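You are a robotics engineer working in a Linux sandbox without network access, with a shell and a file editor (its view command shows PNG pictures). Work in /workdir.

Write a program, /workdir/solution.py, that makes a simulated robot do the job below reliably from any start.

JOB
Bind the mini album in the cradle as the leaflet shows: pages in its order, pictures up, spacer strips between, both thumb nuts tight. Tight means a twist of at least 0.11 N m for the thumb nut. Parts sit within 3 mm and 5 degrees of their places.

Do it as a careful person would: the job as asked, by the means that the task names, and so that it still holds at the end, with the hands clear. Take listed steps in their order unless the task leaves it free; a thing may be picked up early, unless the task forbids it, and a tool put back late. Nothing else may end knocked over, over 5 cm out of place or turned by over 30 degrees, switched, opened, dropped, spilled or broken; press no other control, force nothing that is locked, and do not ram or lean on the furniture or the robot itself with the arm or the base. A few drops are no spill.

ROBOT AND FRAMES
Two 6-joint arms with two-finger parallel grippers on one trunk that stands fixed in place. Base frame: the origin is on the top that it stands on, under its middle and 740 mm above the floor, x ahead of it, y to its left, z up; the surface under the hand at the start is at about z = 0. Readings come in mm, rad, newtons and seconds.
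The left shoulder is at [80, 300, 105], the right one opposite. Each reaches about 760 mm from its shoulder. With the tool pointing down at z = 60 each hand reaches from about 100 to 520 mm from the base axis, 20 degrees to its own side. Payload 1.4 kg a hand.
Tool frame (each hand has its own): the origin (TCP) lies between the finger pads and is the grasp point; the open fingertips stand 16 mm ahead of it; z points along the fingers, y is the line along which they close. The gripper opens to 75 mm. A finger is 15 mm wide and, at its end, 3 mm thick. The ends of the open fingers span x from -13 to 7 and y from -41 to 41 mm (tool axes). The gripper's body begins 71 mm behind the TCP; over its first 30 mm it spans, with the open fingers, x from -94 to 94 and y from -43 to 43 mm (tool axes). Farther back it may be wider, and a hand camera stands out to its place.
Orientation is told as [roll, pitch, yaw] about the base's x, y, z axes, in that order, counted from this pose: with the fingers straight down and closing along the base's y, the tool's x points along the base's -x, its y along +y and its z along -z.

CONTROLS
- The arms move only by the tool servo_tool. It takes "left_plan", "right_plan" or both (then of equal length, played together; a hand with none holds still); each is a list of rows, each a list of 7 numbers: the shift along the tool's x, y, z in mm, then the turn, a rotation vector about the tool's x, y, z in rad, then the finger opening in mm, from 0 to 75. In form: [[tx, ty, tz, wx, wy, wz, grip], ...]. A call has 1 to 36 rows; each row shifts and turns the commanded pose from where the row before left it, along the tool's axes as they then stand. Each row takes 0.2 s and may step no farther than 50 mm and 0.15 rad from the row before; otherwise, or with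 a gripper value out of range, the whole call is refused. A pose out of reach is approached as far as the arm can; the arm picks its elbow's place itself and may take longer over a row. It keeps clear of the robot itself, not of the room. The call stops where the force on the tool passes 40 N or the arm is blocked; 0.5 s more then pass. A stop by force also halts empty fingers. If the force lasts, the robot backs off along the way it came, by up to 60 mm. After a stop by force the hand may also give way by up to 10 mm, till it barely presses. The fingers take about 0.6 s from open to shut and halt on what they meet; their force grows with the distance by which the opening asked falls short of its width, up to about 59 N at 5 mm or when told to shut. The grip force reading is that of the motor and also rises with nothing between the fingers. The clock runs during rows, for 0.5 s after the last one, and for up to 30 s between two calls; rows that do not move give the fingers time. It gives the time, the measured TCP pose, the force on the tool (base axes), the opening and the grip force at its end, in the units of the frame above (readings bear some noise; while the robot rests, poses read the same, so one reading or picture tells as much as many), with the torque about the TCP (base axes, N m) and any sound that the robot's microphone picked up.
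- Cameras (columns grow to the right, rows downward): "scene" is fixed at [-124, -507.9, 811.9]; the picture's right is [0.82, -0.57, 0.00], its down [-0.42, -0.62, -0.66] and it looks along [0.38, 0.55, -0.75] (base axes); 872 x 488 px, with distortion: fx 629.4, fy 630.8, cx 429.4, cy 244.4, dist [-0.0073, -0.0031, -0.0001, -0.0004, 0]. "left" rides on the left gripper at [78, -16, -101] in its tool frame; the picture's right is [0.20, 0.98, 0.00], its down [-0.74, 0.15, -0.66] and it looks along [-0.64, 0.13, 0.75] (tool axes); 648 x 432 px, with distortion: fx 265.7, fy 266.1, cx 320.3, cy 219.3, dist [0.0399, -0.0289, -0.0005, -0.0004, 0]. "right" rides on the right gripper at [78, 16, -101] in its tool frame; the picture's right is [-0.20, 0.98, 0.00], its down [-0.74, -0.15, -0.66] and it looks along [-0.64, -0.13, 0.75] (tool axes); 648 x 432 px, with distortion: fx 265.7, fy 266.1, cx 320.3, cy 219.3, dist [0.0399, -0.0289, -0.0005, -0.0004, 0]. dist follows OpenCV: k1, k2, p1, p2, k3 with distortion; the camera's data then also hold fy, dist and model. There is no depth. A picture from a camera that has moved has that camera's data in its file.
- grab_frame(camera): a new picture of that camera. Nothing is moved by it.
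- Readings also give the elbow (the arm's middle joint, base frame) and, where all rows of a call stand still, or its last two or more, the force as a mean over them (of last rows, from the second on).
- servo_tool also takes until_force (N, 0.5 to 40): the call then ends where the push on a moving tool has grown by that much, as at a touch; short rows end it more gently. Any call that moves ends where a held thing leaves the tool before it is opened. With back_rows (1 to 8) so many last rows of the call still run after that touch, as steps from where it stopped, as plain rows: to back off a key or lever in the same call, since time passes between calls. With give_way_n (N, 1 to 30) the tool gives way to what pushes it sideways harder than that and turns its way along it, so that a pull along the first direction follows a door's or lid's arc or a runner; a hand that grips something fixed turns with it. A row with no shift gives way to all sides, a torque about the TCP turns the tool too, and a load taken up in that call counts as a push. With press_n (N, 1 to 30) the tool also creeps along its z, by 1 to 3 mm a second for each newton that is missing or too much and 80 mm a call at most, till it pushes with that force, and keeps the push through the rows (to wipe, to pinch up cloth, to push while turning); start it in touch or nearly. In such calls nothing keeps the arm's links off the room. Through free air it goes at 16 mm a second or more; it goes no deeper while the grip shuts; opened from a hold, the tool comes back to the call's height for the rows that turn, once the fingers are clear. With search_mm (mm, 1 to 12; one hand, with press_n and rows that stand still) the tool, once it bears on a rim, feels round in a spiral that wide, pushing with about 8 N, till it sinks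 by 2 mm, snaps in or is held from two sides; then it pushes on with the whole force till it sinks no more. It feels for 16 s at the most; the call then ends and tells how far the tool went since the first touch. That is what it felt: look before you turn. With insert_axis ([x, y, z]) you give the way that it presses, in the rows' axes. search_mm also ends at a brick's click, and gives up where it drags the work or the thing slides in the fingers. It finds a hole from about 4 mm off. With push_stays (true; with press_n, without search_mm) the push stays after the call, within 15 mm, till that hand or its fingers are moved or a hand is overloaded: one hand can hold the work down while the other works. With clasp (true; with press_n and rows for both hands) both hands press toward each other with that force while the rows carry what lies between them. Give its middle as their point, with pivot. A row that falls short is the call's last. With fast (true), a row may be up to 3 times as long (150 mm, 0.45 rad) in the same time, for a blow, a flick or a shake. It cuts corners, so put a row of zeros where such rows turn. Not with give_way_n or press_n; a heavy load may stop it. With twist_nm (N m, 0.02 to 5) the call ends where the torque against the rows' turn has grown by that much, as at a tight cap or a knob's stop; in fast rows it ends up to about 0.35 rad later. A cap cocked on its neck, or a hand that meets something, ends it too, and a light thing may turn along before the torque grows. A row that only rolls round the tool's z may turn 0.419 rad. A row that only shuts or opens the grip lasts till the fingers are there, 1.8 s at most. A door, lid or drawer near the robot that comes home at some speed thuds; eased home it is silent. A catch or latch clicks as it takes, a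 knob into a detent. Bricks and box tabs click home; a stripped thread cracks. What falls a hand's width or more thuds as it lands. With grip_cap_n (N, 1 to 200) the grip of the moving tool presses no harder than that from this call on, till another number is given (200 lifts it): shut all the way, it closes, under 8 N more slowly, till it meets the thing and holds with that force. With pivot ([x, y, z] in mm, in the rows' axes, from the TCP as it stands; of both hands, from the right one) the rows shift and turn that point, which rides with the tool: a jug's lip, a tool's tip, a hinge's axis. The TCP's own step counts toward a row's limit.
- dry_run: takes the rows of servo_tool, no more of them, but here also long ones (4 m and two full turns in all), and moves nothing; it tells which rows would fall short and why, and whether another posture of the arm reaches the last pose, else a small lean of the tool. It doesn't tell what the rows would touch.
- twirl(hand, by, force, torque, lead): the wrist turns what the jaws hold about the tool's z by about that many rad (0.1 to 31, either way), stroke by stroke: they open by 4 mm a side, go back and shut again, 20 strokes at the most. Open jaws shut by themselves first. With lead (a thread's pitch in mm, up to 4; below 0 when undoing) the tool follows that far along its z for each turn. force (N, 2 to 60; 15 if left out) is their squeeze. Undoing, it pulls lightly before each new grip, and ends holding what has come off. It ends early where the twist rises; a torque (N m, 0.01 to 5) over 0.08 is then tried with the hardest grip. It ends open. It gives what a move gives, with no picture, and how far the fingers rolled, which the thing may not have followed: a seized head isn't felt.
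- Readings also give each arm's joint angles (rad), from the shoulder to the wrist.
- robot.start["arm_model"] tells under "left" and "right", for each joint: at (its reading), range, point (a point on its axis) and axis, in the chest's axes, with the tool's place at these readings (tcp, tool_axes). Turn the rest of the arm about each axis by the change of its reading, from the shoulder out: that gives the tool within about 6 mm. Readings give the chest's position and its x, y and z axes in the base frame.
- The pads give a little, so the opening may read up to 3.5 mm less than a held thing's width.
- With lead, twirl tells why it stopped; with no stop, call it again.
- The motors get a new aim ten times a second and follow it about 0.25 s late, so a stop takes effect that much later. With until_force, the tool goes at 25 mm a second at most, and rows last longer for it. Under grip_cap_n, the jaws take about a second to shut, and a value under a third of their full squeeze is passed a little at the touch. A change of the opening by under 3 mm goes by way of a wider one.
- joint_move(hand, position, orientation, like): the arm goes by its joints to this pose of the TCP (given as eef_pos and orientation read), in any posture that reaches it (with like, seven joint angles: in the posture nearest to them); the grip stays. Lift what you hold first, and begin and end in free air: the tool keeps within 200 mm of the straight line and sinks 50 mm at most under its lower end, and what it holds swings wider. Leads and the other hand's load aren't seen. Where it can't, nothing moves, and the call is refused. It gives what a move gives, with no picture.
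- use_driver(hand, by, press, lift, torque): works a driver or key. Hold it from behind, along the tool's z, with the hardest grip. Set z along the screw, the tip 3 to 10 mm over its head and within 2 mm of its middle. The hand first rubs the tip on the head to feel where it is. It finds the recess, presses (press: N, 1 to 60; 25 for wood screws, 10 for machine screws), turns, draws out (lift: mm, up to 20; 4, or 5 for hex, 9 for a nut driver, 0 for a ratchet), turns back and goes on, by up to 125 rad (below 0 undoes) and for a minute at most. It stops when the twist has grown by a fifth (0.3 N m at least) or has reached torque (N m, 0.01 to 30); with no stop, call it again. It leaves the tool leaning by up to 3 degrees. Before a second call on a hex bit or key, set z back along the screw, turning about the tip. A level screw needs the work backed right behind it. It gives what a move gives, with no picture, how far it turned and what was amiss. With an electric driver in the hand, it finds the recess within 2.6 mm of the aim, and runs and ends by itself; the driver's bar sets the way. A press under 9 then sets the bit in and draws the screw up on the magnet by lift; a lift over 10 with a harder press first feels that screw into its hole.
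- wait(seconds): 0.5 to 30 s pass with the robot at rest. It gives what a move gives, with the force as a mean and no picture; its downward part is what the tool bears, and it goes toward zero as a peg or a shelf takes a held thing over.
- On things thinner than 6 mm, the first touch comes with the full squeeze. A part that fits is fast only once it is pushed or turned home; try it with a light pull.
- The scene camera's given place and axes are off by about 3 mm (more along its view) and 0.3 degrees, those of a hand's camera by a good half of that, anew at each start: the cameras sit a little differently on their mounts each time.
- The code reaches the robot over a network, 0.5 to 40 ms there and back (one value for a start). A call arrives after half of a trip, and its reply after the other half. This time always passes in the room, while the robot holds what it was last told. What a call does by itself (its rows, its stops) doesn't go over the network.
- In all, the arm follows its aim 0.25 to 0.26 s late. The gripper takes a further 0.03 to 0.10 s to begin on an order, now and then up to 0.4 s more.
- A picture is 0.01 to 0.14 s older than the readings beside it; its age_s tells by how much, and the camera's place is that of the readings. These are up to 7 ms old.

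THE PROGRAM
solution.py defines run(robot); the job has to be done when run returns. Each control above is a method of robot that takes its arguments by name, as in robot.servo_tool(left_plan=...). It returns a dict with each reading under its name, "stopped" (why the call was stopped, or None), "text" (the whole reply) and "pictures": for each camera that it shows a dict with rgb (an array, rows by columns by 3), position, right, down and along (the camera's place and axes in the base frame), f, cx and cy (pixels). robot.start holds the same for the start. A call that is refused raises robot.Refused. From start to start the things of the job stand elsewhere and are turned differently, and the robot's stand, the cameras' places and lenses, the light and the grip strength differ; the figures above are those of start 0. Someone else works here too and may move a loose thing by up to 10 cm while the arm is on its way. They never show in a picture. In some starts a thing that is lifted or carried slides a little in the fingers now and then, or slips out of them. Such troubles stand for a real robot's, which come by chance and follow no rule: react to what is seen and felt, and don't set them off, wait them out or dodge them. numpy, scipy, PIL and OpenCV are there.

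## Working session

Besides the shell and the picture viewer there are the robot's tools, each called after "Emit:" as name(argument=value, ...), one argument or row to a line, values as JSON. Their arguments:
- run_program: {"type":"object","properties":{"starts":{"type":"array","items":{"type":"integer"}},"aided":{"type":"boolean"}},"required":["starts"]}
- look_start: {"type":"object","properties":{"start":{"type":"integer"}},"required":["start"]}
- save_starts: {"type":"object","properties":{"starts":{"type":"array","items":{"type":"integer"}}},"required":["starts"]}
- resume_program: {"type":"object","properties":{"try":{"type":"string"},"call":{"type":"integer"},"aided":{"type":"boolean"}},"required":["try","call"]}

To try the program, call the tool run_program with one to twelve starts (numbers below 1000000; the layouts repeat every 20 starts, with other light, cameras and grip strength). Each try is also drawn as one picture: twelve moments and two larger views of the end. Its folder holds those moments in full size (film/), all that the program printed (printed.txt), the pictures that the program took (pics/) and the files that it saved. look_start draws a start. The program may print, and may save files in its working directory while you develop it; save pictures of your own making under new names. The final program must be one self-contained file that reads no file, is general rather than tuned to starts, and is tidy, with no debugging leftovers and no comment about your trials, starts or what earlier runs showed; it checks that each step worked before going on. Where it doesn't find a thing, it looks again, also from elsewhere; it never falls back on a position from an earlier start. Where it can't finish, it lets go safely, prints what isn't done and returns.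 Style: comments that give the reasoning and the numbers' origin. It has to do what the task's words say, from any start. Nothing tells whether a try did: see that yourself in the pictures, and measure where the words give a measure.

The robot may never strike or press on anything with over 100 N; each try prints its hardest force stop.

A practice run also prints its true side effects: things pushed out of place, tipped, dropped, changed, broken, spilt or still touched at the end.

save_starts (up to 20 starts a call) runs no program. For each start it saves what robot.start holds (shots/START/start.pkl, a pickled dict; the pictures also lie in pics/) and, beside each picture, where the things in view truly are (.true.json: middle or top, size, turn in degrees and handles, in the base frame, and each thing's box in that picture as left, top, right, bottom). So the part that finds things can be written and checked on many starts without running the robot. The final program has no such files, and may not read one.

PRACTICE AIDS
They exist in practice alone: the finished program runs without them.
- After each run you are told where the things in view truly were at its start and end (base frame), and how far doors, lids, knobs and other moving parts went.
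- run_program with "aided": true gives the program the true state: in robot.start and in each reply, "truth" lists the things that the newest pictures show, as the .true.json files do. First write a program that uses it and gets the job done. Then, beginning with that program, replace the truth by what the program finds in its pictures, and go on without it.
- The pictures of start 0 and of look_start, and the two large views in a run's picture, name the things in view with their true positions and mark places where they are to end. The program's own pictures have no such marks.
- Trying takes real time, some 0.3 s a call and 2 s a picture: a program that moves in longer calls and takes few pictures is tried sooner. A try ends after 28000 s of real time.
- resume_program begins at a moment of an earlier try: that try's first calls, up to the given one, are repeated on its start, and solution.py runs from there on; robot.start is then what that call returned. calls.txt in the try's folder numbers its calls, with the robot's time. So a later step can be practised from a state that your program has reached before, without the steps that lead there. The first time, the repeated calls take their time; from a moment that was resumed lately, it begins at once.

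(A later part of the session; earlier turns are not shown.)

```bash
cd /workdir; n=$(grep -n TROUBLE runs/047_start79/notes.txt | head -1 | cut -d: -f1); sed -n "$((n-50)),$((n+80))p" runs/047_start79/notes.txt | grep -v " search " | cut -c1-190
```

```text
#128 c296 346s guide 0.14 [30.18 29.9 ] False
#129 c300 350s seated 0.96 246 [-0.37 1.5 0.9 0.97 0.05 -0.19] 1.63 [1.29 1.15]
#129 c300 350s TRUE ([233.0, 39.0, 54.0], -4.0, 1, [51.0, 58.0]) [227.46 39.55 52.7 ]
#129 c300 350s STATE 300 spacer strip
#129 c302 354s PLAN spacer strip right 0.01 [-1. 0. 0.]
#130 c304 358s lying spacer strip True 0.96 128 [ 0.03 -0.03 0.05 0. 0.01 -0.05]
#131 c306 360s lying spacer strip True 0.92 128 [0.04 0.02 0.05 0.02 0.01 0.11]
#131 c306 360s grasp error [ 1.4 -0.91 -4.65] [0.1 0.4 1.5]
#132 c308 361s lying spacer strip True 0.93 103 [ 0.02 -0.01 0.03 0.03 0.01 -0.03]
#132 c308 361s grasp error [ 0.84 -0.07 -0.54] [-0.5 0.8 0.9]
#132 c309 362s shut 19.20 28.1
#133 c311 364s held spacer strip True 0.99 72 [ 1.02 0.12 -0.65 -0.13 0.44 0.81] 19.20 [-1.6 -1.2 -2.9]
#134 c313 369s held spacer strip True 0.95 73 [-0.08 0.19 -0.16 -0.57 0.12 -0.1 ] 19.20 [0.3 0.3 2.9]
#134 c313 369s album True 0.92 154 0.58 76 [-0.1 1.22 -0. 0. 0. -0.06] [-0.03 -0.47]
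#135 c315 371s held spacer strip True 0.92 72 [-0.18 -0.08 0.42 -0. -0.06 0.03] 19.20 [0.7 1.1 1.3]
#135 c315 371s guide 1.13 [52.93 52.82] False
#136 c317 373s held spacer strip True 0.90 73 [-0.29 -0.04 0.31 -0.03 -0.23 -0.15] 19.20 [1.4 2.6 3. ]
#136 c317 373s guide 0.94 [47.22 47.33] False
#137 c319 374s held spacer strip True 0.90 73 [-0.18 -0.06 0.34 0.06 -0.15 -0.01] 19.20 [0.6 1.7 2.2]
#137 c319 374s guide 0.96 [46.09 46.38] False
#138 c321 376s held spacer strip True 0.89 73 [-0.06 -0.02 0.03 0.16 0.01 -0.02] 19.20 [1.6 1.7 1.1]
#138 c321 376s guide 0.75 [45.62 45.86] False
#139 c323 377s held spacer strip True 0.90 73 [ 0.27 0.07 -0.4 0.2 0.31 0.07] 19.20 [4.8 8.3 1.2]
#139 c323 377s guide 1.14 [45.6 45.48] False
#140 c325 379s held spacer strip True 0.90 73 [-0.03 -0.02 0.08 0.04 -0.16 -0.06] 19.20 [1.2 3.4 1.4]
#140 c325 379s guide 0.62 [46.72 47. ] False
#141 c327 380s held spacer strip True 0.85 73 [ 0.01 -0.02 -0.26 -0.07 -0.03 0.04] 19.20 [3.5 4.1 1.3]
#141 c327 380s guide 0.62 [39.19 39.52] False
#142 c329 382s held spacer strip True 0.75 73 [ 1.85 0.81 -3.31 0.83 2.17 0.48] 19.20 [-0.2 -0.6 2. ]
#142 c329 382s guide 2.50 [36.96 34.49] False
#143 c331 386s held spacer strip True 0.74 74 [ 4.61 0.67 -3.26 0.53 -0.37 0.24] 19.20 [2.3 4.7 1.6]
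#143 c331 386s guide 5.42 [50.26 49.67] False
#144 c333 388s held spacer strip True 0.69 74 [-1.01 -0.17 1.44 -0.08 -0.84 -0.21] 19.20 [1. 5.3 1.4]
#144 c333 388s guide 4.24 [44.82 44.61] False
#145 c335 390s held spacer strip True 0.73 74 [ 0.88 0.03 -1.37 -0. 0.94 0.02] 19.20 [-3.1 1.2 2.1]
#145 c335 390s guide 3.38 [50.85 48.86] False
#146 c337 392s held spacer strip True 0.74 74 [-0.7 0.03 1.12 0.07 -0.75 -0.05] 19.20 [0.5 4.4 2.4]
#146 c337 392s guide 3.79 [46.48 45.64] False
#147 c339 394s held spacer strip True 0.72 72 [-4.53 -0.26 1.62 -0.29 2.01 0.21] 19.20 [-0.1 6.8 2. ]
#147 c339 394s guide 0.82 [45.86 42.3 ] False
#148 c341 396s held spacer strip True 0.73 73 [ 1.22 0.01 -0.11 0.17 0.19 0.14] 19.20 [0.7 4.9 2.4]
#148 c341 396s guide 0.60 [46.54 45.94] False
#149 c343 397s held spacer strip True 0.71 75 [ 2.97 0.29 -2. 0.14 -1.06 -0.34] 19.20 [2. 6. 2.2]
#149 c343 397s guide 4.29 [39.61 40.47] False
#150 c345 400s held spacer strip True 0.76 72 [-0.65 -0.15 0.43 -0.28 0.1 0.07] 19.20 [-1. 3.8 2.2]
#150 c345 400s guide 0.94 [46.77 46.84] False
#151 c347 401s held spacer strip True 0.80 69 [-0.59 -0.21 -3.29 -0.23 3.6 0.47] 19.20 [0.6 6.2 1.5]
#151 c347 401s guide 3.02 [45.05 39.99] False
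#152 c349 404s held spacer strip True 0.74 73 [ 3.26 0.44 1.66 0.19 -4.48 -0.33] 19.20 [1.4 8.3 3. ]
#152 c349 404s guide 6.09 [41.72 46.12] False
#152 c349 404s TROUBLE the spacer strip caught on its way down
#158 c363 423s cradle 0.77 435 [ 1.63 -0.83 -0.19 0.04 -0.04 -0.21]
#158 c363 423s found [('patterned cover', [334.0, -295.0, 20.0]), ('blue page', [225.0, 185.0, 20.0]), ('spacer strip', [398.0, -145.0, 20.0]), ('thumb nut', [345.0, 71.0, 8.0]), ('thumb nut
#159 c366 441s held spacer strip True 0.96 73 [-5.84 -1.02 4.84 -1.49 0.07 -0.79] 19.20 [-0.4 -1.6 1.5]
#159 c366 441s album True 0.93 151 0.63 76 [-0.51 -0.3 -0. -0. -0. 0.22] [-0.19 -0.23]
#160 c368 443s held spacer strip True 0.96 73 [-0.71 -0.28 1.48 -0.21 -1.07 -0.12] 19.20 [ 0.4 -0.6 3. ]
#160 c368 443s guide 1.26 [51.65 52.64] False
#161 c370 444s held spacer strip True 0.93 73 [-0.47 -0.1 0.43 -0.02 -0.05 -0.01] 19.20 [-2.8 -4.2 -0.6]
#161 c370 444s guide 0.87 [45.31 45.64] False
#162 c372 446s held spacer strip True 0.90 73 [-0.15 -0.02 0.21 0.03 -0.13 -0.04] 19.20 [0. 1.1 2. ]
#162 c372 446s guide 1.08 [46.01 46.52] False
#163 c374 448s held spacer strip True 0.88 73 [-0.01 -0.02 0.05 0.1 -0.1 -0.03] 19.20 [3.4 4.1 1.5]
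#163 c374 448s guide 0.98 [45.03 45.56] False
#164 c376 449s held spacer strip True 0.92 73 [-0.16 -0.07 0.27 0.02 -0.05 0.01] 19.20 [1.1 2.9 1.9]
#164 c376 449s guide 1.07 [45.67 46.28] False
#165 c378 451s held spacer strip True 0.93 73 [-0.1 -0.01 0.07 0.03 -0.17 -0.03] 19.20 [2.5 3.8 1.5]
#165 c378 451s guide 1.14 [45.74 46.57] False
#166 c380 452s held spacer strip True 0.92 73 [ 0.14 0. -0.11 0.16 0.21 -0.02] 19.20 [2.5 5.2 1.2]
#166 c380 452s guide 1.02 [45.42 45.41] False
#167 c382 454s held spacer strip True 0.92 73 [ 0.04 0.02 -0.1 0.14 -0.01 0. ] 19.20 [1.9 3.9 0.8]
#167 c382 454s guide 0.79 [46.75 46.83] False
#168 c384 455s held spacer strip True 0.90 73 [-0.34 -0.09 0.53 0.07 -0.33 -0.04] 19.20 [-0.9 -1.9 1.5]
#168 c384 455s guide 1.17 [48.66 49.14] False
#169 c386 457s held spacer strip True 0.89 73 [ 0.29 0.06 -0.39 0.2 0.27 -0. ] 19.20 [-0.6 0. 0.6]
#169 c386 457s guide 0.87 [45.99 45.9 ] False
#170 c388 458s held spacer strip True 0.90 73 [-0.15 -0.05 0.18 0.09 -0.12 -0.01] 19.20 [2.5 5.5 1.8]
#170 c388 458s guide 0.53 [43.35 43.4 ] False
#171 c390 459s held spacer strip True 0.85 72 [ 1.69 0.02 -2.85 0.06 1.76 0.43] 19.20 [2.8 5.1 1. ]
#171 c390 459s guide 1.75 [41.9 39.82] False
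#172 c392 461s held spacer strip True 0.72 71 [ 0.77 0.62 -4.85 0.4 -0.12 -0.83] 19.20 [2.3 2. 0.4]
#172 c392 461s guide 2.40 [40.84 39.82] False
#173 c394 464s held spacer strip True 0.81 73 [1.59 0.44 0.94 0.69 2.31 0.75] 19.20 [2. 3.4 1.1]
#173 c394 464s guide 3.96 [46.55 43.44] False
#174 c396 467s held spacer strip True 0.78 74 [-2.19 -0.15 3.56 0.25 -1.79 0.21] 19.20 [0.9 3.7 2.4]
#174 c396 467s guide 1.84 [43.95 44.66] False
#175 c398 469s held spacer strip True 0.83 75 [ 3.72 0.43 -2.94 0.1 -0.24 -0.02] 19.20 [-0.9 2. 0. ]
#175 c398 469s guide 4.84 [49.1 50.16] False
#176 c400 471s held spacer strip True 0.83 75 [-0.58 -0.13 0.91 -0.36 -0.62 -0.04] 19.20 [-2.1 0.5 2.1]
#176 c400 471s guide 3.46 [49.02 48.25] False
#177 c402 473s held spacer strip True 0.79 75 [ 0.53 0.17 -0.51 0.02 0.08 -0.08] 19.20 [0.8 6. 3. ]
#177 c402 473s guide 4.85 [47.27 45.94] False
#178 c404 474s held spacer strip True 0.76 75 [-0.23 -0.01 -0.2 -0.12 0.51 0.09] 19.20 [-1.1 1.4 2.6]
#178 c404 474s guide 3.35 [50.67 48.92] False
#179 c406 476s held spacer strip True 0.72 75 [ 0.38 0.1 0.17 -0.05 -0.55 -0.02] 19.20 [-0.3 5.7 2.7]
#179 c406 476s guide 4.99 [46.81 45.88] False
#180 c408 477s held spacer strip True 0.72 75 [ 0.14 0.06 -0.21 -0.05 0.15 -0.1 ] 19.20 [-1. 5.1 2.4]
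#180 c408 477s guide 4.54 [48.14 46.82] False
#181 c410 479s held spacer strip True 0.79 75 [ 0.5 0.07 -0.73 -0.22 0.28 0.06] 19.20 [-2.1 3.1 3.3]
#181 c410 479s guide 4.40 [50.27 48.66] False
#182 c412 480s held spacer strip True 0.75 73 [-0.73 -0.1 -0.68 0.12 1.63 0.06] 19.20 [-0.4 5.9 3.8]
#182 c412 480s guide 4.24 [50.34 46.65] False
#183 c414 482s held spacer strip True 0.74 73 [ 0.12 0.02 -0.13 0.15 0.08 0.07] 19.20 [-0.3 8.4 4.4]
#183 c414 482s guide 5.36 [48.16 46.42] False
#184 c416 484s held spacer strip True 0.75 73 [ 0.09 -0.03 -0.12 0.09 0.07 -0.12] 19.20 [-3.5 7.1 5.1]
#184 c416 484s guide 5.16 [48.69 47.02] False
#184 c417 486s TROUBLE the spacer strip caught on its way down
#190 c436 517s cradle 0.36 417 [ 0.45 5.96 0.03 0. 0.03 -0.16]
#190 c436 517s left on album spacer strip 0.39 180 [ 1.38 0.11 3.91 -3.73 3.79 -0.26]
#190 c436 517s found [('patterned cover', [334.0, -295.0, 20.0]), ('blue page', [225.0, 186.0, 20.0]), ('spacer strip', [348.0, -146.0, 20.0]), ('thumb nut', [345.0, 71.0, 8.0]), ('thumb nut
#190 c438 530s PLAN spacer strip right 0.02 [-1. 0. 0.]
#191 c440 534s lying spacer strip True 0.98 128 [ 0.11 -0.19 0.04 0.01 0.01 -0. ]
#192 c442 536s lying spacer strip True 0.95 128 [0.05 0.02 0.05 0.02 0.01 0.13]
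#192 c442 536s grasp error [ 2.24 1.16 -4.64] [0.5 1.2 3. ]
#193 c444 537s lying spacer strip True 0.99 95 [-0.04 0.01 0.02 0.03 0. -0.04]
#193 c444 537s grasp error [1.77 1.07 0.18] [-2.4 -0.9 1.3]
#194 c446 538s lying spacer strip True 0.97 102 [0.08 0.02 0.04 0.02 0.01 0.07]
#194 c446 538s grasp error [0.67 0.43 0.56] [0.9 0.7 1.5]
#194 c447 540s shut 19.00 29.2
#195 c449 541s held spacer strip True 1.00 73 [ 0.58 -0.03 -0.56 0.3 0.07 0.23] 19.00 [ 0.2 -1. -2. ]
#196 c451 545s held spacer strip True 0.97 73 [ 0.67 0.22 -0.89 -0.04 0.39 0.03] 19.00 [1.8 3.9 1.7]
#196 c451 545s album True 0.26 145 [ 0.37 -1.3 0.03 -0.08 0.01 0.01]
```

```bash
cd /workdir; ls; wc -l src/*.py; cat src/00_head.py src/10_geometry.py src/20_view.py
```

```text
build.py
dev
pics
runs
shots
solution.py
src
start0
   21 src/00_head.py
   77 src/10_geometry.py
   61 src/20_view.py
  199 src/30_mat.py
  137 src/40_edges.py
  333 src/50_arm.py
  345 src/60_things.py
   39 src/65_leaflet.py
  614 src/70_job.py
   11 src/80_run.py
 1837 total
"""Bind the mini album: stack cover, strips and pages on the posts, then tighten both thumb nuts.

The holes leave half a millimetre round the posts, while the arms' readings are off by several
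millimetres and degrees. So nothing relies on the readings alone:

1. The grid on the cutting mat locates a hand's camera in every picture, and these sightings
   calibrate that arm as the work goes on.
2. Each thing is found by its colours, then measured by fitting its edges to the pictures: where
   it lies, how it sits in the fingers, and where it has come to rest.
3. The pages' order is read from the leaflet.
4. Each step checks its result. If that is amiss, the robot looks round anew and tries again.
"""
from collections import namedtuple
from copy import copy
from itertools import permutations, product

import cv2
import numpy as np
from scipy import ndimage
from scipy.optimize import lsq_linear
from scipy.spatial.transform import Rotation
# ---------------------------------------------------------------------------
# Poses (4 x 4 matrices, mm and rad)
# ---------------------------------------------------------------------------

UP = np.array([0.0, 0.0, 1.0])
FINGERS_DOWN = np.diag([-1.0, 1.0, -1.0, 1.0])  # the tool at orientation [0, 0, 0]


def frame(rotation=np.eye(3), origin=(0.0, 0.0, 0.0)):
    pose = np.eye(4)
    pose[:3, :3], pose[:3, 3] = rotation, origin
    return pose


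def turn(vector):
    return cv2.Rodrigues(np.array(vector, float))[0]


def turn_vector(rotation):
    return Rotation.from_matrix(rotation).as_rotvec()


def shift(x=0.0, y=0.0, z=0.0):
    return frame(origin=(x, y, z))


def level(x, y, z, yaw):
    """The pose of something that lies flat."""
    return frame(turn(UP * yaw), (x, y, z))


def upright(x, y, z, yaw):
    """The pose of a tool whose fingers point straight down."""
    return level(x, y, z, yaw) @ FINGERS_DOWN


def raised(pose, height):
    return shift(z=height) @ pose


def inverse(pose):
    return frame(pose[:3, :3].T, -pose[:3, :3].T @ pose[:3, 3])


def carry(pose, points):
    return np.asarray(points, float) @ pose[:3, :3].T + pose[:3, 3]


def yaw_of(pose):
    return np.arctan2(pose[1, 0], pose[0, 0])


def tilt_of(pose):
    return np.arccos(np.clip(pose[2, 2], -1, 1))


def wrap(angle, period=2 * np.pi):
    return (angle + period / 2) % period - period / 2


def unit(vectors):
    return vectors / np.maximum(np.linalg.norm(vectors, axis=-1, keepdims=True), 1e-12)


def difference(a, b):
    """Shift and turn (base axes) that lead from pose a to pose b."""
    return np.r_[b[:3, 3] - a[:3, 3], turn_vector(b[:3, :3] @ a[:3, :3].T)]


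def moved(pose, change):
    """The counterpart of difference()."""
    return frame(turn(change[3:]) @ pose[:3, :3], pose[:3, 3] + change[:3])


def nearest_rotation(matrix):
    u, _, v = np.linalg.svd(matrix)
    return u @ v
# ---------------------------------------------------------------------------
# Pictures
# ---------------------------------------------------------------------------

class View:
    """One picture with its lens and with the best known pose of its camera."""

    def __init__(self, picture):
        self.rgb = np.asarray(picture["rgb"], np.float32)
        self.soft = cv2.GaussianBlur(self.rgb, (0, 0), 0.6)
        self.size = np.array(self.rgb.shape[1::-1])
        self.focal = np.array([picture["f"], picture.get("fy", picture["f"])], float)
        self.centre = np.array([picture["cx"], picture["cy"]], float)
        self.dist = np.array(picture.get("dist", np.zeros(5)), float)
        axes = np.array([picture["right"], picture["down"], picture["along"]], float).T
        self.told = frame(nearest_rotation(axes), picture["position"])
        self.pose = self.told.copy()
        self.free = np.ones(self.rgb.shape[:2], np.uint8)  # 0 where the robot hides the room
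        self.mat_colour = None

    @property
    def eye(self):
        return self.pose[:3, 3]

    def pixels(self, points):
        """Where points appear; far outside the picture if the lens cannot see them."""
        local = (np.asarray(points, float) - self.eye) @ self.pose[:3, :3]
        depth = np.maximum(local[..., 2], 1e-3)
        x, y = local[..., 0] / depth, local[..., 1] / depth
        r2 = x * x + y * y
        k1, k2, p1, p2, k3 = self.dist
        gain = 1 + r2 * (k1 + r2 * (k2 + r2 * k3))
        uv = np.stack([x * gain + 2 * p1 * x * y + p2 * (r2 + 2 * x * x),
                       y * gain + p1 * (r2 + 2 * y * y) + 2 * p2 * x * y], -1)
        # Beyond 55 degrees off the axis the lens polynomial folds back on itself.
        return np.where((r2 < 2.0)[..., None], uv * self.focal + self.centre, -1000.0)

    def rays(self, uv):
        """Lines of sight of pixels, in the camera's axes."""
        lens = np.array([[self.focal[0], 0, self.centre[0]], [0, self.focal[1], self.centre[1]], [0, 0, 1]])
        flat = cv2.undistortPointsIter(np.asarray(uv, float).reshape(-1, 1, 2), lens, self.dist,
                                       None, None, (3, 30, 1e-6)).reshape(-1, 2)
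        return np.c_[flat, np.ones(len(flat))]

    def shows(self, uv, margin=0):
        inside = np.all((uv >= margin) & (uv <= self.size - 1 - margin), axis=-1)
        at = np.clip(np.round(uv).astype(int), 0, self.size - 1)
        return inside & (self.free[at[..., 1], at[..., 0]] > 0)

    def colours(self, uv):
        """Colours at a two-dimensional array of pixel places."""
        return cv2.remap(self.soft, uv.astype(np.float32), None, cv2.INTER_CUBIC,
                         borderMode=cv2.BORDER_REPLICATE)

    def plan(self, pose, half_x, half_y, cell):
        """The picture laid onto a plane: colours and what is in view, indexed [x, y] of the pose."""
        x, y = (np.arange(-int(half / cell), int(half / cell) + 1) * cell for half in (half_x, half_y))
        local = np.stack([*np.meshgrid(x, y, indexing="ij"), np.zeros((len(x), len(y)))], -1)
        points = carry(pose, local)
        uv = self.pixels(points)
        return self.colours(uv), self.shows(uv, 2), points
```

```bash
cd /workdir; cat src/70_job.py
```

```text
# ---------------------------------------------------------------------------
# The job
# ---------------------------------------------------------------------------

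CLEAR = 95.0    # fingertips travel this high: the posts reach up to z = 76, a nut on a post's tip to 86
SQUEEZE = 30.0  # N, for carrying
DEPTH = 9.5     # the fingertips reach this far below a part on a rest, so that it may slide some way
SEATED = 3.5    # mm: a picture gives a part's height to 2 mm, and one that has caught is 5 mm high or more
STROKE = 1.8    # rad that the hand turns to either side of straight ahead; the last joint ends at 2.06
TWIST = 0.29    # N m as read: twice the 0.11 asked for, plus the wrist's friction; the thread bears over 0.6
ATTEMPTS = 5


class Trouble(Exception):
    """A step did not work."""


def note(*a):
    pass


Plan = namedtuple("Plan", "cost arm grasp pose seat")


class Job:
    def __init__(self, robot):
        self.robot = robot
        self.left, self.right = self.arms = [Arm(robot, name) for name in ("left", "right")]
        self.working = None  # the arm that is out of its parking place
        self.mat = None
        self.cradle, self.post_cover, self.top_cover = Cradle(), PostCover(), PatternedCover()
        self.pages = {colour: Page(colour) for colour in PAGE_COLOURS}
        self.strips, self.nuts = [Strip() for _ in range(5)], [Nut() for _ in range(2)]
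        self.parts = [self.post_cover, self.top_cover, *self.pages.values(), *self.strips, *self.nuts]
        self.album = Album()

    @property
    def missing(self):
        """The parts that are not yet in their places."""
        return [part for part in self.parts if part not in self.album.parts + self.album.nuts]

    # -- getting about --

    def rise(self, arm):
        arm.go(raised(arm.pose, max(CLEAR + FINGERTIP - arm.pose[2, 3], 3)), pace=15)

    def park(self):
        """The arms refuse to bring their tools closer together than some 200 mm."""
        if self.working:
            self.travel(self.working, upright(230, self.working.side * 370, 190, 0))
            self.working = None

    def engage(self, arm):
        """Have the other arm make way."""
        if self.working is not arm:
            self.park()
        self.working = arm

    def way_to(self, arm, goal):
        """Up, across and down."""
        here, height = arm.pose, CLEAR + FINGERTIP
        if np.linalg.norm((goal - here)[:2, 3]) < 12 and np.linalg.norm(difference(here, goal)[3:]) < 0.3:
            return [goal]
        return [raised(pose, height - pose[2, 3]) for pose in (here, goal) if pose[2, 3] < height - 3] + [goal]

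    def travel(self, arm, goal):
        self.engage(arm)
        for _ in range(4):  # a row at the edge of the reach may fall short, which ends the call
            if arm.go(*self.way_to(arm, goal), pace=25 if arm.load else 35):
                return
            if arm.reading["stopped"]:
                break
        raise Trouble(f"the {arm.name} arm did not get through")

    # -- finding things --

    def see_mat(self, pictures):
        scene, hands = View(pictures["scene"]), [View(pictures[arm.name]) for arm in self.arms]
        for arm, view in zip(self.arms, hands):
            arm.mask_in(scene)
            view.free = arm.free_pixels(view)
        return find_mat(scene, hands)

    def find_mat(self):
        mat = self.see_mat(self.robot.start["pictures"])
        if mat is None:
            for arm in self.arms:  # from higher up and farther out they see more of it, and hide less
                arm.go(upright(330, arm.side * 420, 230, 0))
            mat = self.see_mat({name: self.robot.grab_frame(camera=name)["pictures"][name]
                                for name in ("scene", "left", "right")})
        if mat is None:
            raise Trouble("the mat is not to be seen")
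        # A slanting look from afar may misplace the mat by 30 mm; a hand's own place is known to about 3 mm.
        for arm in self.arms:
            arm.mat = mat
            view = arm.look()
            if view.sure:
                mat = shift(*(arm.read_pose() - arm.pose)[:2, 3]) @ settle_mat(mat, view)
                break
        self.mat = mat
        for arm in self.arms:
            arm.mat, arm.sightings = mat, []
            arm.look()

    def survey(self, lanes):
        """Pictures from lines along the mat, so many mm beyond its middle, each camera looking inward."""
        views = []
        for arm in (self.right, self.left):
            for lane, distance in product(lanes, (325, 195, 80)):
                self.travel(arm, self.mat @ upright(lane, arm.side * distance, 125, -arm.side * np.pi / 2))
                views.append(arm.look())
        return [view for view in views if view.sure]

    def find_cradle(self, views):
        """Someone may have moved it. Once parts lie in it, the uppermost tells where it may be."""
        cradle, album = self.cradle, self.album
        if cradle.pose is None:
            cradle.pose = next(iter(search(cradle, views, self.mat, MAT_TOP)), None)
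            return cradle.pose is not None

        def cradle_share(change):
            pose = change @ cradle.pose
            return fit(cradle.edges, nearest_views(views, pose), pose, LYING).share

        top = album.parts[-1] if album.parts else cradle
        was = album.place_of(top, album.thick - top.thick) if album.parts else cradle.pose
        result = fit_around(top, nearest_views(views, was), was, LYING, enough=top.least_share)
        note('cradle', result.share, result.count, difference(was, result.pose))
        # It may also be where it was, hidden by something that has fallen onto it.
        poses = [result.pose] if top.is_shown_by(result) else [was, *search(top, views, self.mat, was[2, 3])]
        change = max((level(*pose[:2, 3], 0, wrap(yaw_of(pose) - yaw_of(was), top.period)) @ shift(*-was[:2, 3])
                      for pose in poses), key=cradle_share)
        for thing in [cradle, album, *self.parts]:  # the loose parts among them are sought anew
            if thing.pose is not None:
                thing.pose = change @ thing.pose
        return True

    def left_on_album(self, part, views):
        """The pose of a part that was last seen over the cradle, if it is still there."""
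        if part.pose is None or not self.cradle.covers(part.pose):
            return None
        result = fit_around(part, nearest_views(views, part.pose), part.pose, ON_POSTS)
        note('left on album', part.name, result.share, result.count, difference(part.pose, result.pose))
        return result.pose if part.is_shown_by(result) else None

    def find_parts(self, parts, views):
        """Give each of these parts, in their order, the best pose that nothing else has taken."""
        for part in parts:
            part.pose = self.left_on_album(part, views)
        for part in parts:
            for support in part.supports:
                if part.pose is None:
                    alike = [other for other in parts if other.name == part.name and other.pose is None]
                    for other, pose in zip(alike, search(part, views, self.mat, support, [self.cradle, *parts], 0.1)):
                        other.pose = pose

    def look_round(self, wanted):
        """Find the cradle and the loose parts anew; look from elsewhere too while a wanted one is not found.

        Of like parts, the wanted one is found last. So one that has fallen is cleared away first.
        """
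        loose = [part for part in self.missing if all(part is not arm.load for arm in self.arms)]
        loose.sort(key=lambda part: part in wanted)
        views, lost = [], [self.cradle]
        for lanes in ((0,), (-95, 85)):
            views += self.survey(lanes)
            if views and self.find_cradle(views):
                self.find_parts(loose, views)
                lost = [part for part in wanted if part.pose is None]
                note('found', [(part.name, None if part.pose is None else part.pose[:3, 3].round().tolist()) for part in loose])
                if not lost:
                    return
        for part in lost:
            if part is not self.cradle:
                alike = [other for other in self.parts if other.name == part.name]
                part.pose = search_fallen(part, views, self.mat, alike)
            if part.pose is None:
                raise Trouble(f"the {part.name} is not to be found")
            note('fallen', part.name, part.pose[:3, 3], np.degrees(tilt_of(part.pose)))

    def read_leaflet(self):
        arm, views = self.left, []
        for places in (((100, -40, 220), (100, 130, 220)), ((70, 45, 260), (110, -110, 200), (110, 220, 200))):
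            arm.grip = 0.0  # shut fingers hide less of it
            for place in places:
                self.travel(arm, self.mat @ frame(turn((0, -0.7, 0)), place) @ FINGERS_DOWN)
                views.append(arm.look())
            arm.grip = WIDE_OPEN
            order = page_order(views, self.mat)
            if order:
                return [self.pages[colour] for colour in order]
        raise Trouble("the leaflet cannot be read")

    # -- planning --

    def grasp_of(self, part, pose, yaw, lean):
        """The tool's pose in a part's frame: across its width, leaning about the line along which it closes."""
        along, middle = 0.0, part.thick / 2
        if isinstance(part, Nut):
            depth = -1.5  # the fingertips stay beside its collar, just off what it stands on
        elif abs(pose[2, 3] - RAIL_TOP) < 1 and tilt_of(pose) < 0.02:
            depth = min(DEPTH, POST_TOP - 4.5 - self.album.thick)  # off the stack until it is 4 mm down the posts
        else:
            depth = 2.0   # they bear lightly on whatever it lies on
            if isinstance(part, Strip) and part.misses > 1:  # it fits into gaps beside the cradle where no finger does
                along = -35 * np.sign((inverse(pose) @ self.cradle.pose)[0, 3])
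        return upright(along, 0, middle, yaw) @ frame(turn((0, lean, 0))) @ shift(z=middle + depth - FINGERTIP)

    def over_seat(self, arm, seat, in_hand, height):
        """The strain and the tool's pose that holds a part over its seat, this high above the album's underside.

        At the end of its reach the tool cannot point straight down. A board may then roll a
        little about the line of its holes, which still lets it slide down the posts.
        """
        options = []
        for roll in (0, 0.05, -0.05, 0.1, -0.1):
            rolled = frame(turn((roll, 0, 0)), (0, POST_Y, height)) @ shift(y=-POST_Y)
            goal = self.album.pose @ rolled @ seat @ inverse(in_hand)
            options.append((arm.strain(goal) + 0.4 * abs(roll), goal))
            if options[-1][0] < 0.02:
                break
        return min(options, key=lambda option: option[0])

    def holding(self, arm, height):
        """The tool's pose that holds its load over the load's seat."""
        return self.over_seat(arm, arm.load.seat, arm.in_hand, height)[1]

    def choices(self, arm, part):
        """The ways to handle a part: the tool's yaw on it, which of its like poses counts, and its seat."""
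        if not isinstance(part, Nut):
            return [(yaw, part.pose @ level(0, 0, 0, half), part.seat)
                    for yaw in (0, np.pi) for half in np.arange(0, 6, part.period)]
        ahead = arm.bearing(self.album.pose) - yaw_of(self.album.pose)
        aside = (0, 1.1, -1.1)[part.misses % 3]  # something beside the nut may have been in a finger's way
        pose = level(*part.pose[:3, 3], arm.bearing(part.pose) + aside)
        return [(0, pose, level(x, POST_Y, 0, ahead + 0.5 * STROKE)) for x in self.album.free_posts]

    def plans(self, part):
        """The arms and grasps that suit both taking and placing, the easiest first."""
        options = []
        for lean in (0, 0.12, -0.12, 0.25, -0.25):
            for arm in self.arms:
                for yaw, pose, seat in self.choices(arm, part):
                    grasp = self.grasp_of(part, pose, yaw, lean)
                    taking = arm.strain(pose @ grasp)
                    if taking < AT_LIMIT + 0.3:
                        placing = self.over_seat(arm, seat, inverse(grasp), part.rim + 3)[0]
                        far = sum(arm.distance(place) for place in (pose, self.album.pose @ seat))
                        cost = taking + 3 * placing + 0.15 * abs(lean) + 2e-5 * far
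                        options.append(Plan(cost, arm, grasp, pose, seat))
            options.sort(key=lambda option: -option.cost)
            while options and options[-1].cost < 0.035:  # good enough to spare the reckoning of more
                yield options.pop()
        yield from reversed(options)

    def choose_album_pose(self):
        """The cradle takes the album either way round. The leaflet has the posts on the far side."""
        options = []
        for yaw in (0, np.pi):
            self.album.pose = pose = self.cradle.pose @ level(0, 0, Cradle.ledge, yaw)
            cost = max(next((plan.cost for plan in self.plans(part)), np.inf)
                       for part in (self.post_cover, self.top_cover, *self.pages.values()))
            options.append((cost - 0.2 * (inverse(self.mat) @ pose)[0, 1], pose))
            note('album option', np.degrees(yaw_of(pose)), cost)
        self.album.pose = min(options, key=lambda option: option[0])[1]

    # -- taking and letting go --

    def see_lying(self, arm, part):
        view = arm.look()
        result = fit_around(part, [view], part.pose, LYING)
        note('lying', part.name, view.sure, result.share, result.count, difference(part.pose, result.pose))
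        if not part.is_shown_by(result):
            raise Trouble(f"the {part.name} is no longer where it was")
        part.pose = result.pose

    def see_held(self, arm):
        """Measure the load; it may have slid in the fingers. Gives the picture."""
        part = arm.load
        if not arm.spans(part):
            raise Trouble(f"the {part.name} has slipped out of the fingers")
        view, guess, enough = arm.look(), arm.pose @ arm.in_hand, arm.load_share - 0.04
        result = fit_around(part, [view], guess, part.slip, enough=enough)
        if result.share < enough:  # that search reaches 6 mm down, the fingertips up to 13
            lower = fit_around(part, [view], raised(guess, -7.5), part.slip, enough=enough)
            result = lower if lower.share > result.share + 0.08 else result
        note('held', part.name, view.sure, result.share, result.count, difference(arm.in_hand, inverse(arm.pose) @ result.pose), arm.opening, arm.read('contact_force'))
        if result.share < part.least_held_share or result.count < part.least_count:
            raise Trouble(f"the {part.name} is not in the fingers as it was")
        part.pose, arm.in_hand, arm.load_share = result.pose, inverse(arm.pose) @ result.pose, result.share
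        return view

    def reach_for(self, arm, part, grasp):
< truncated lines 294-321 >
...not close on the {part.name}")
        # Shutting centres and squares the part between the fingers.
        x, _, z = (inverse(arm.pose) @ part.pose)[:3, 3]
        arm.load, arm.in_hand, arm.load_share = part, frame(inverse(grasp)[:3, :3], (x, 0, z)), 1.0
        arm.taken_from = start = arm.pose
        if isinstance(part, Nut):  # while its height is still known, a picture shows where it sits along the pads
            part.pose = arm.pose @ arm.in_hand
            self.see_lying(arm, part)
            arm.in_hand = inverse(arm.pose) @ part.pose
        elif self.album.spears(part):  # hanging aslant on a post, it is wedged till it lies level
            start = level(*part.pose[:2, 3], carry(part.pose, part.holes)[:, 2].max(), yaw_of(part.pose))
            start = start @ inverse(arm.in_hand)
            arm.go(start, pace=3)
        arm.go(raised(start, 18), pace=6)
        self.see_held(arm)

    def fetch(self, part):
        """The arm that holds the part, after taking it if need be."""
        for arm in self.arms:
            if arm.load is part:
                return arm
        if part.pose is None:
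            raise Trouble(f"the {part.name} is not in sight")
        for plan in self.plans(part):
            self.engage(plan.arm)
            if not plan.arm.meets_itself(*self.way_to(plan.arm, raised(plan.pose @ plan.grasp, -4))):
                note('PLAN', part.name, plan.arm.name, plan.cost, plan.grasp[:3, 0])
                part.pose, part.seat = plan.pose, plan.seat
                self.take(plan.arm, part, plan.grasp)
                return plan.arm
        raise Trouble(f"the {part.name} is out of reach")

    def let_go(self, arm, width):
        """Open a little, for a picture stands 5 mm from a strip, and rise straight up."""
        arm.set_grip(width + 3.5)
        arm.load = None
        arm.go(raised(arm.pose, 16), pace=8)
        arm.grip = WIDE_OPEN
        self.rise(arm)

    # -- stacking --

    def see_cradle(self, view, boxes):
        result = fit_around(self.cradle, [view], self.cradle.pose, (4, 4, 0.05, 0.001, 0.001, 0.06), boxes)
        note('cradle', result.share, result.count, difference(self.cradle.pose, result.pose))
        if not self.cradle.is_shown_by(result):
            raise Trouble("the cradle is no longer where it was")
        self.album.pose = result.pose @ inverse(self.cradle.pose) @ self.album.pose
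        self.cradle.pose = result.pose

    def see_album(self, view, boxes):
        """The top part shows where the posts are to within its play on them, their own outlines show the rest."""
        album, top = self.album, self.album.parts[-1]
        middle, seat = np.mean(top.holes, axis=0), album.place_of(top, album.thick - top.thick)
        # Until the nuts are tight, the boards sag by up to 2 degrees about the line of their holes.
        result = fit_about(middle, top.edges, [view], seat, (1.5, 1.5, 0.2, 0.03, 0.003, 0.02), boxes)
        if not top.is_shown_by(result):
            note('album', view.sure, result.share, result.count, difference(seat, result.pose))
            raise Trouble("the album is no longer where it was")
        rough = level(*carry(result.pose, middle)[:2], album.pose[2, 3], yaw_of(result.pose @ inverse(top.seat)))
        rough = rough @ shift(y=-POST_Y)
        marks = fit(album.marks, [view], rough, (0.5, 0.5, 0.05, 0.001, 0.001, 0.007), boxes, reaches=(3, 2, 2))
        note('album', view.sure, result.share, result.count, marks.share, marks.count, difference(album.pose, marks.pose), (marks.pose - rough)[:2, 3])
        album.pose = marks.pose

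    def line_up(self, arm):
        """Bring the load to 2.5 mm above its rim; from below that, straight up first.

        A joint that reverses first stands still for some 0.01 rad, which bends the path. So the
        joints arrive on their way down, and a smaller tilt than that is left as it is.
        """
        here, rim = arm.pose, arm.load.rim
        change = difference(here, self.holding(arm, rim + 2.5))
        if np.linalg.norm(change[3:5]) < 0.012:
            change[3:5] = 0
        goal = moved(here, change)
        lift = rim + 3 - self.album.misfit(arm.load, 0)[1].min()
        way = [raised(here, lift)] if lift > 2.4 else []
        arm.go(*way, raised(goal, 3), goal, pace=3)

    def guide_down(self, arm, end):
        """Lower the load to the height end() above the album's underside, lined up as it passes its rim.

        A post's tip finds a hole from 1.4 mm off, and each move errs by about 0.5 mm.
        """
        part, rim, catches = arm.load, arm.load.rim, 0
        for step in range(25):
            self.see_held(arm)
            aside, heights = self.album.misfit(part, 0)
            pressing = arm.presses
            note('guide', aside, heights, pressing)
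            if pressing and isinstance(part, Nut) and aside < part.play:  # its thread has hold: it must not be lifted
                part.pose = raised(part.pose, min(end() - heights.mean(), 0))
                return
            if heights.max() < rim - 1 and aside < part.play:
                if pressing or heights.mean() < end() + 1:
                    return
                goal = self.holding(arm, max(end() - 1, heights.mean() - 12))
            elif not pressing and aside < 0.55 + 0.03 * step and heights.max() < rim + 5 and np.ptp(heights) < 2:
                goal = raised(arm.pose, max(end() - 1, rim - 5) - heights.mean())
            else:
                catches += pressing or heights.min() < rim - 1
                if catches > 4:
                    break
                self.line_up(arm)
                continue
            arm.go(goal, pace=3, until_force=2.5 * TOUCH)
        raise Trouble(f"the {part.name} caught on its way down")

    def set_on(self, arm, end):
        """Bring the load to its seat, by way of a place beside it from which the seat can be seen."""
        part = arm.load
        above = self.holding(arm, part.rim + (18 if self.album.parts else 29))
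        self.travel(arm, shift(*self.album.pose[:2, 1] * -(35 + part.width / 2)) @ above)
        view = self.see_held(arm)
        (self.see_album if self.album.parts else self.see_cradle)(view, part.boxes(part.pose))
        arm.go(self.holding(arm, part.rim + 18), self.holding(arm, part.rim + 8), pace=20)
        self.guide_down(arm, end)

    def is_threaded(self, part):
        """Whether the part lies over its seat, at whatever height."""
        if part.pose is None:
            return False
        aside, heights = self.album.misfit(part, 0)
        return aside < 4 and heights.max() < part.rim - 1

    def press_down(self, arm, part):
        """A board that has stuck on the posts slides on when the shut fingers push between them."""
        def over(height):
            return self.album.pose @ upright(0, POST_Y, height + FINGERTIP, yaw)

        yaw = arm.bearing(self.album.pose) - yaw_of(self.album.pose)
        arm.grip = 0.0
        self.travel(arm, over(POST_TOP + 8))
        arm.go(over(self.album.thick + part.thick), pace=4, until_force=2 * TOUCH)
        self.let_go(arm, 0)

    def see_seated(self, arm, part):
        """Measure the part that was let go over its seat. Tells whether it is down."""
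        view, height = arm.look(), self.album.thick
        seat = self.album.place_of(part, height)
        results = [fit_around(part, [view], guess, ON_POSTS, enough=1) for guess in (seat, part.pose)]
        result = results[int(results[1].share > results[0].share + 0.03)]
        part.pose = result.pose
        note('seated', result.share, result.count, difference(seat, result.pose), *self.album.misfit(part, height))
        if not part.is_shown_by(result):
            raise Trouble(f"the {part.name} is not on its seat")
        return np.abs(self.album.misfit(part, height)[1]).max() < SEATED

    def stack(self, part):
        def end():
            """The fingertips come down on the stack before the part does; it slides the rest of the way."""
            reach = -carry(inverse(arm.in_hand), (0, 0, FINGERTIP))[2]
            return self.album.thick + max(0, reach + 0.5) if self.album.parts else 0

        if self.is_threaded(part):  # it has slipped out of the fingers into place
            arm = min(self.arms, key=lambda arm: arm.distance(self.album.pose))
            self.travel(arm, upright(*self.album.pose[:2, 3], CLEAR + FINGERTIP, arm.bearing(self.album.pose)))
        else:
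            arm = self.fetch(part)
            self.set_on(arm, end)
            self.let_go(arm, part.width)
        down = self.see_seated(arm, part)
        if not down and self.album.parts and self.is_threaded(part):
            self.press_down(arm, part)
            down = self.see_seated(arm, part)
        if not down:
            raise Trouble(f"the {part.name} has caught above its seat")
        self.album.parts.append(part)

    # -- the nuts --

    def at_nut(self, arm, nut, angle, height=0):
        """The tool's pose round a nut, turned by an angle from straight ahead, its tips at the head's foot."""
        return upright(*nut.pose[:2, 3], nut.pose[2, 3] + 3 + FINGERTIP + height, arm.bearing(nut.pose) + angle)

    def see_nut(self, arm, nut):
        """One picture leaves the nut's distance open; the newest one from another side settles that."""
        view = arm.look()
        nut.views = [other for other in nut.views if np.linalg.norm(other.eye - view.eye) > 80][-1:] + [view]
        leeway = (2.1, 2.1, 2.1 if len(nut.views) > 1 else 0.4, 0.002, 0.002, 0.002)
        result = fit_around(nut, nut.views, level(*nut.pose[:3, 3], 0), leeway, enough=nut.least_share + 0.1)
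        note('nut', view.sure, len(nut.views), result.share, result.count, (inverse(self.album.pose) @ result.pose)[:3, 3], (inverse(self.album.pose) @ arm.pose)[:3, 3])
        nut.pose = result.pose
        if not (nut.is_shown_by(result) and self.is_threaded(nut)):
            raise Trouble("the thumb nut is not on its post")

    def grip_nut(self, arm, nut):
        """Close round the nut at the start of a stroke."""
        for attempt in range(4):
            self.see_nut(arm, nut)
            goal = self.at_nut(arm, nut, STROKE)
            if np.linalg.norm((goal - arm.pose)[:3, 3]) < 1.0 + 0.2 * attempt:
                break
            arm.go(goal, pace=5, until_force=2.5 * TOUCH)
        arm.set_grip(0, grip_cap_n=60)  # the pads then slip on the knurl at 0.3 to 0.6 N m, which spares the thread
        if not arm.spans(nut):
            raise Trouble("the fingers did not close on the thumb nut")

    def turn_nut(self, arm, nut, angle, pace):
        """Turn the held nut clockwise. Tells whether the twist stopped that."""
        start = frame(arm.pose[:3, :3], np.r_[nut.pose[:2, 3], arm.pose[2, 3]])
        arm.swivel(start, nut.pose[:3, 3], -angle, pace, twist_nm=TWIST)
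        nut.views = ()  # it has sunk, and the album may have shifted in the cradle
        note('turned', arm.read('moment'), arm.read('contact_force'), float(yaw_of(inverse(start) @ arm.pose)))
        return "torque" in (arm.reading["stopped"] or "")

    def screw_down(self, nut):
        """With a pitch of 1 mm, the 6.4 mm from the post's tip to the cover take a dozen strokes."""
        arm = min(self.arms, key=lambda arm: 2e-5 * arm.distance(nut.pose) + max(
            arm.strain(self.at_nut(arm, nut, angle)) for angle in (-STROKE, 0, STROKE)))
        arm.grip, nut.views, stops = nut.width + 14, (), 0
        self.travel(arm, self.at_nut(arm, nut, 0, 20))
        self.see_nut(arm, nut)
        self.travel(arm, self.at_nut(arm, nut, STROKE, 20))
        for _ in range(22):
            self.grip_nut(arm, nut)
            # A stop comes 0.25 s late. So after one, a short slow stroke checks that the nut holds the twist.
            stopped = self.turn_nut(arm, nut, *((0.5, 0.03) if stops else (2 * STROKE, 0.13)))
            stops = stops + 1 if stopped else 0
            if stops == 2:
                break
            arm.set_grip(nut.width + 14)
            self.see_nut(arm, nut)
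            back = wrap(arm.bearing(nut.pose) - yaw_of(arm.pose @ FINGERS_DOWN)) + STROKE
            arm.swivel(self.at_nut(arm, nut, STROKE - back), nut.pose[:3, 3], back, 0.35, fast=True)
        self.let_go(arm, nut.width + 8)
        if stops < 2 or self.album.misfit(nut, self.album.thick)[1].max() > 2:
            raise Trouble("the thumb nut did not come down tight")
        self.see_nut(arm, nut)
        self.album.nuts.append(nut)

    def fasten(self, nut):
        if not self.is_threaded(nut):
            arm = self.fetch(nut)
            self.set_on(arm, lambda: POST_TOP - 2)  # there its thread meets the post's
            # Half a turn before letting go makes the thread bite.
            arm.swivel(arm.pose, nut.pose[:3, 3], -1.5 * STROKE, 0.13, twist_nm=TWIST)
            self.let_go(arm, nut.width + 4)
        self.screw_down(nut)

    # -- the whole --

    def free_hand(self):
        """After a mishap: rise clear, and let go of whatever is not carried freely."""
        arm = self.working
        if arm and arm.load and not self.is_threaded(arm.load):
            self.rise(arm)
            if arm.spans(arm.load):
                return
        if arm:
            self.let_go(arm, arm.opening + 3 if arm.opening > 5 else 0)

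    def put_back(self):
        for arm in self.arms:
            if arm.load:
                self.travel(arm, raised(arm.taken_from, 20))
                arm.go(raised(arm.taken_from, 1), pace=4, until_force=2 * TOUCH)
                self.let_go(arm, arm.load.width + 4)

    def persist(self, step, part):
        """Whatever goes wrong, things may no longer be where they were: look round, then go on from there."""
        for attempt in range(ATTEMPTS):
            try:
                if attempt in (2, 4):  # the hold itself may be at fault
                    self.put_back()
                if attempt:
                    self.look_round([part])
                return step(part)
            except Trouble as trouble:
                print(f"Trouble: {trouble}.")
                note('TROUBLE', trouble)
                part.misses += 1
                self.free_hand()
        raise Trouble(f"{ATTEMPTS} attempts at the {part.name} have failed")

    def bind(self):
        self.find_mat()
        self.look_round(self.parts)
        pages = self.read_leaflet()
        note([page.name for page in pages])
        self.choose_album_pose()
        self.persist(self.stack, self.post_cover)
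        for strip, board in zip(self.strips, [*pages, self.top_cover]):
            self.persist(self.stack, strip)
            self.persist(self.stack, board)
        for nut in self.nuts:
            self.persist(self.fasten, nut)
        self.persist(self.fasten, self.album.nuts.pop(0))  # tightening the second may have eased the first

    def clear_hands(self):
        self.free_hand()
        self.put_back()
        self.park()
```

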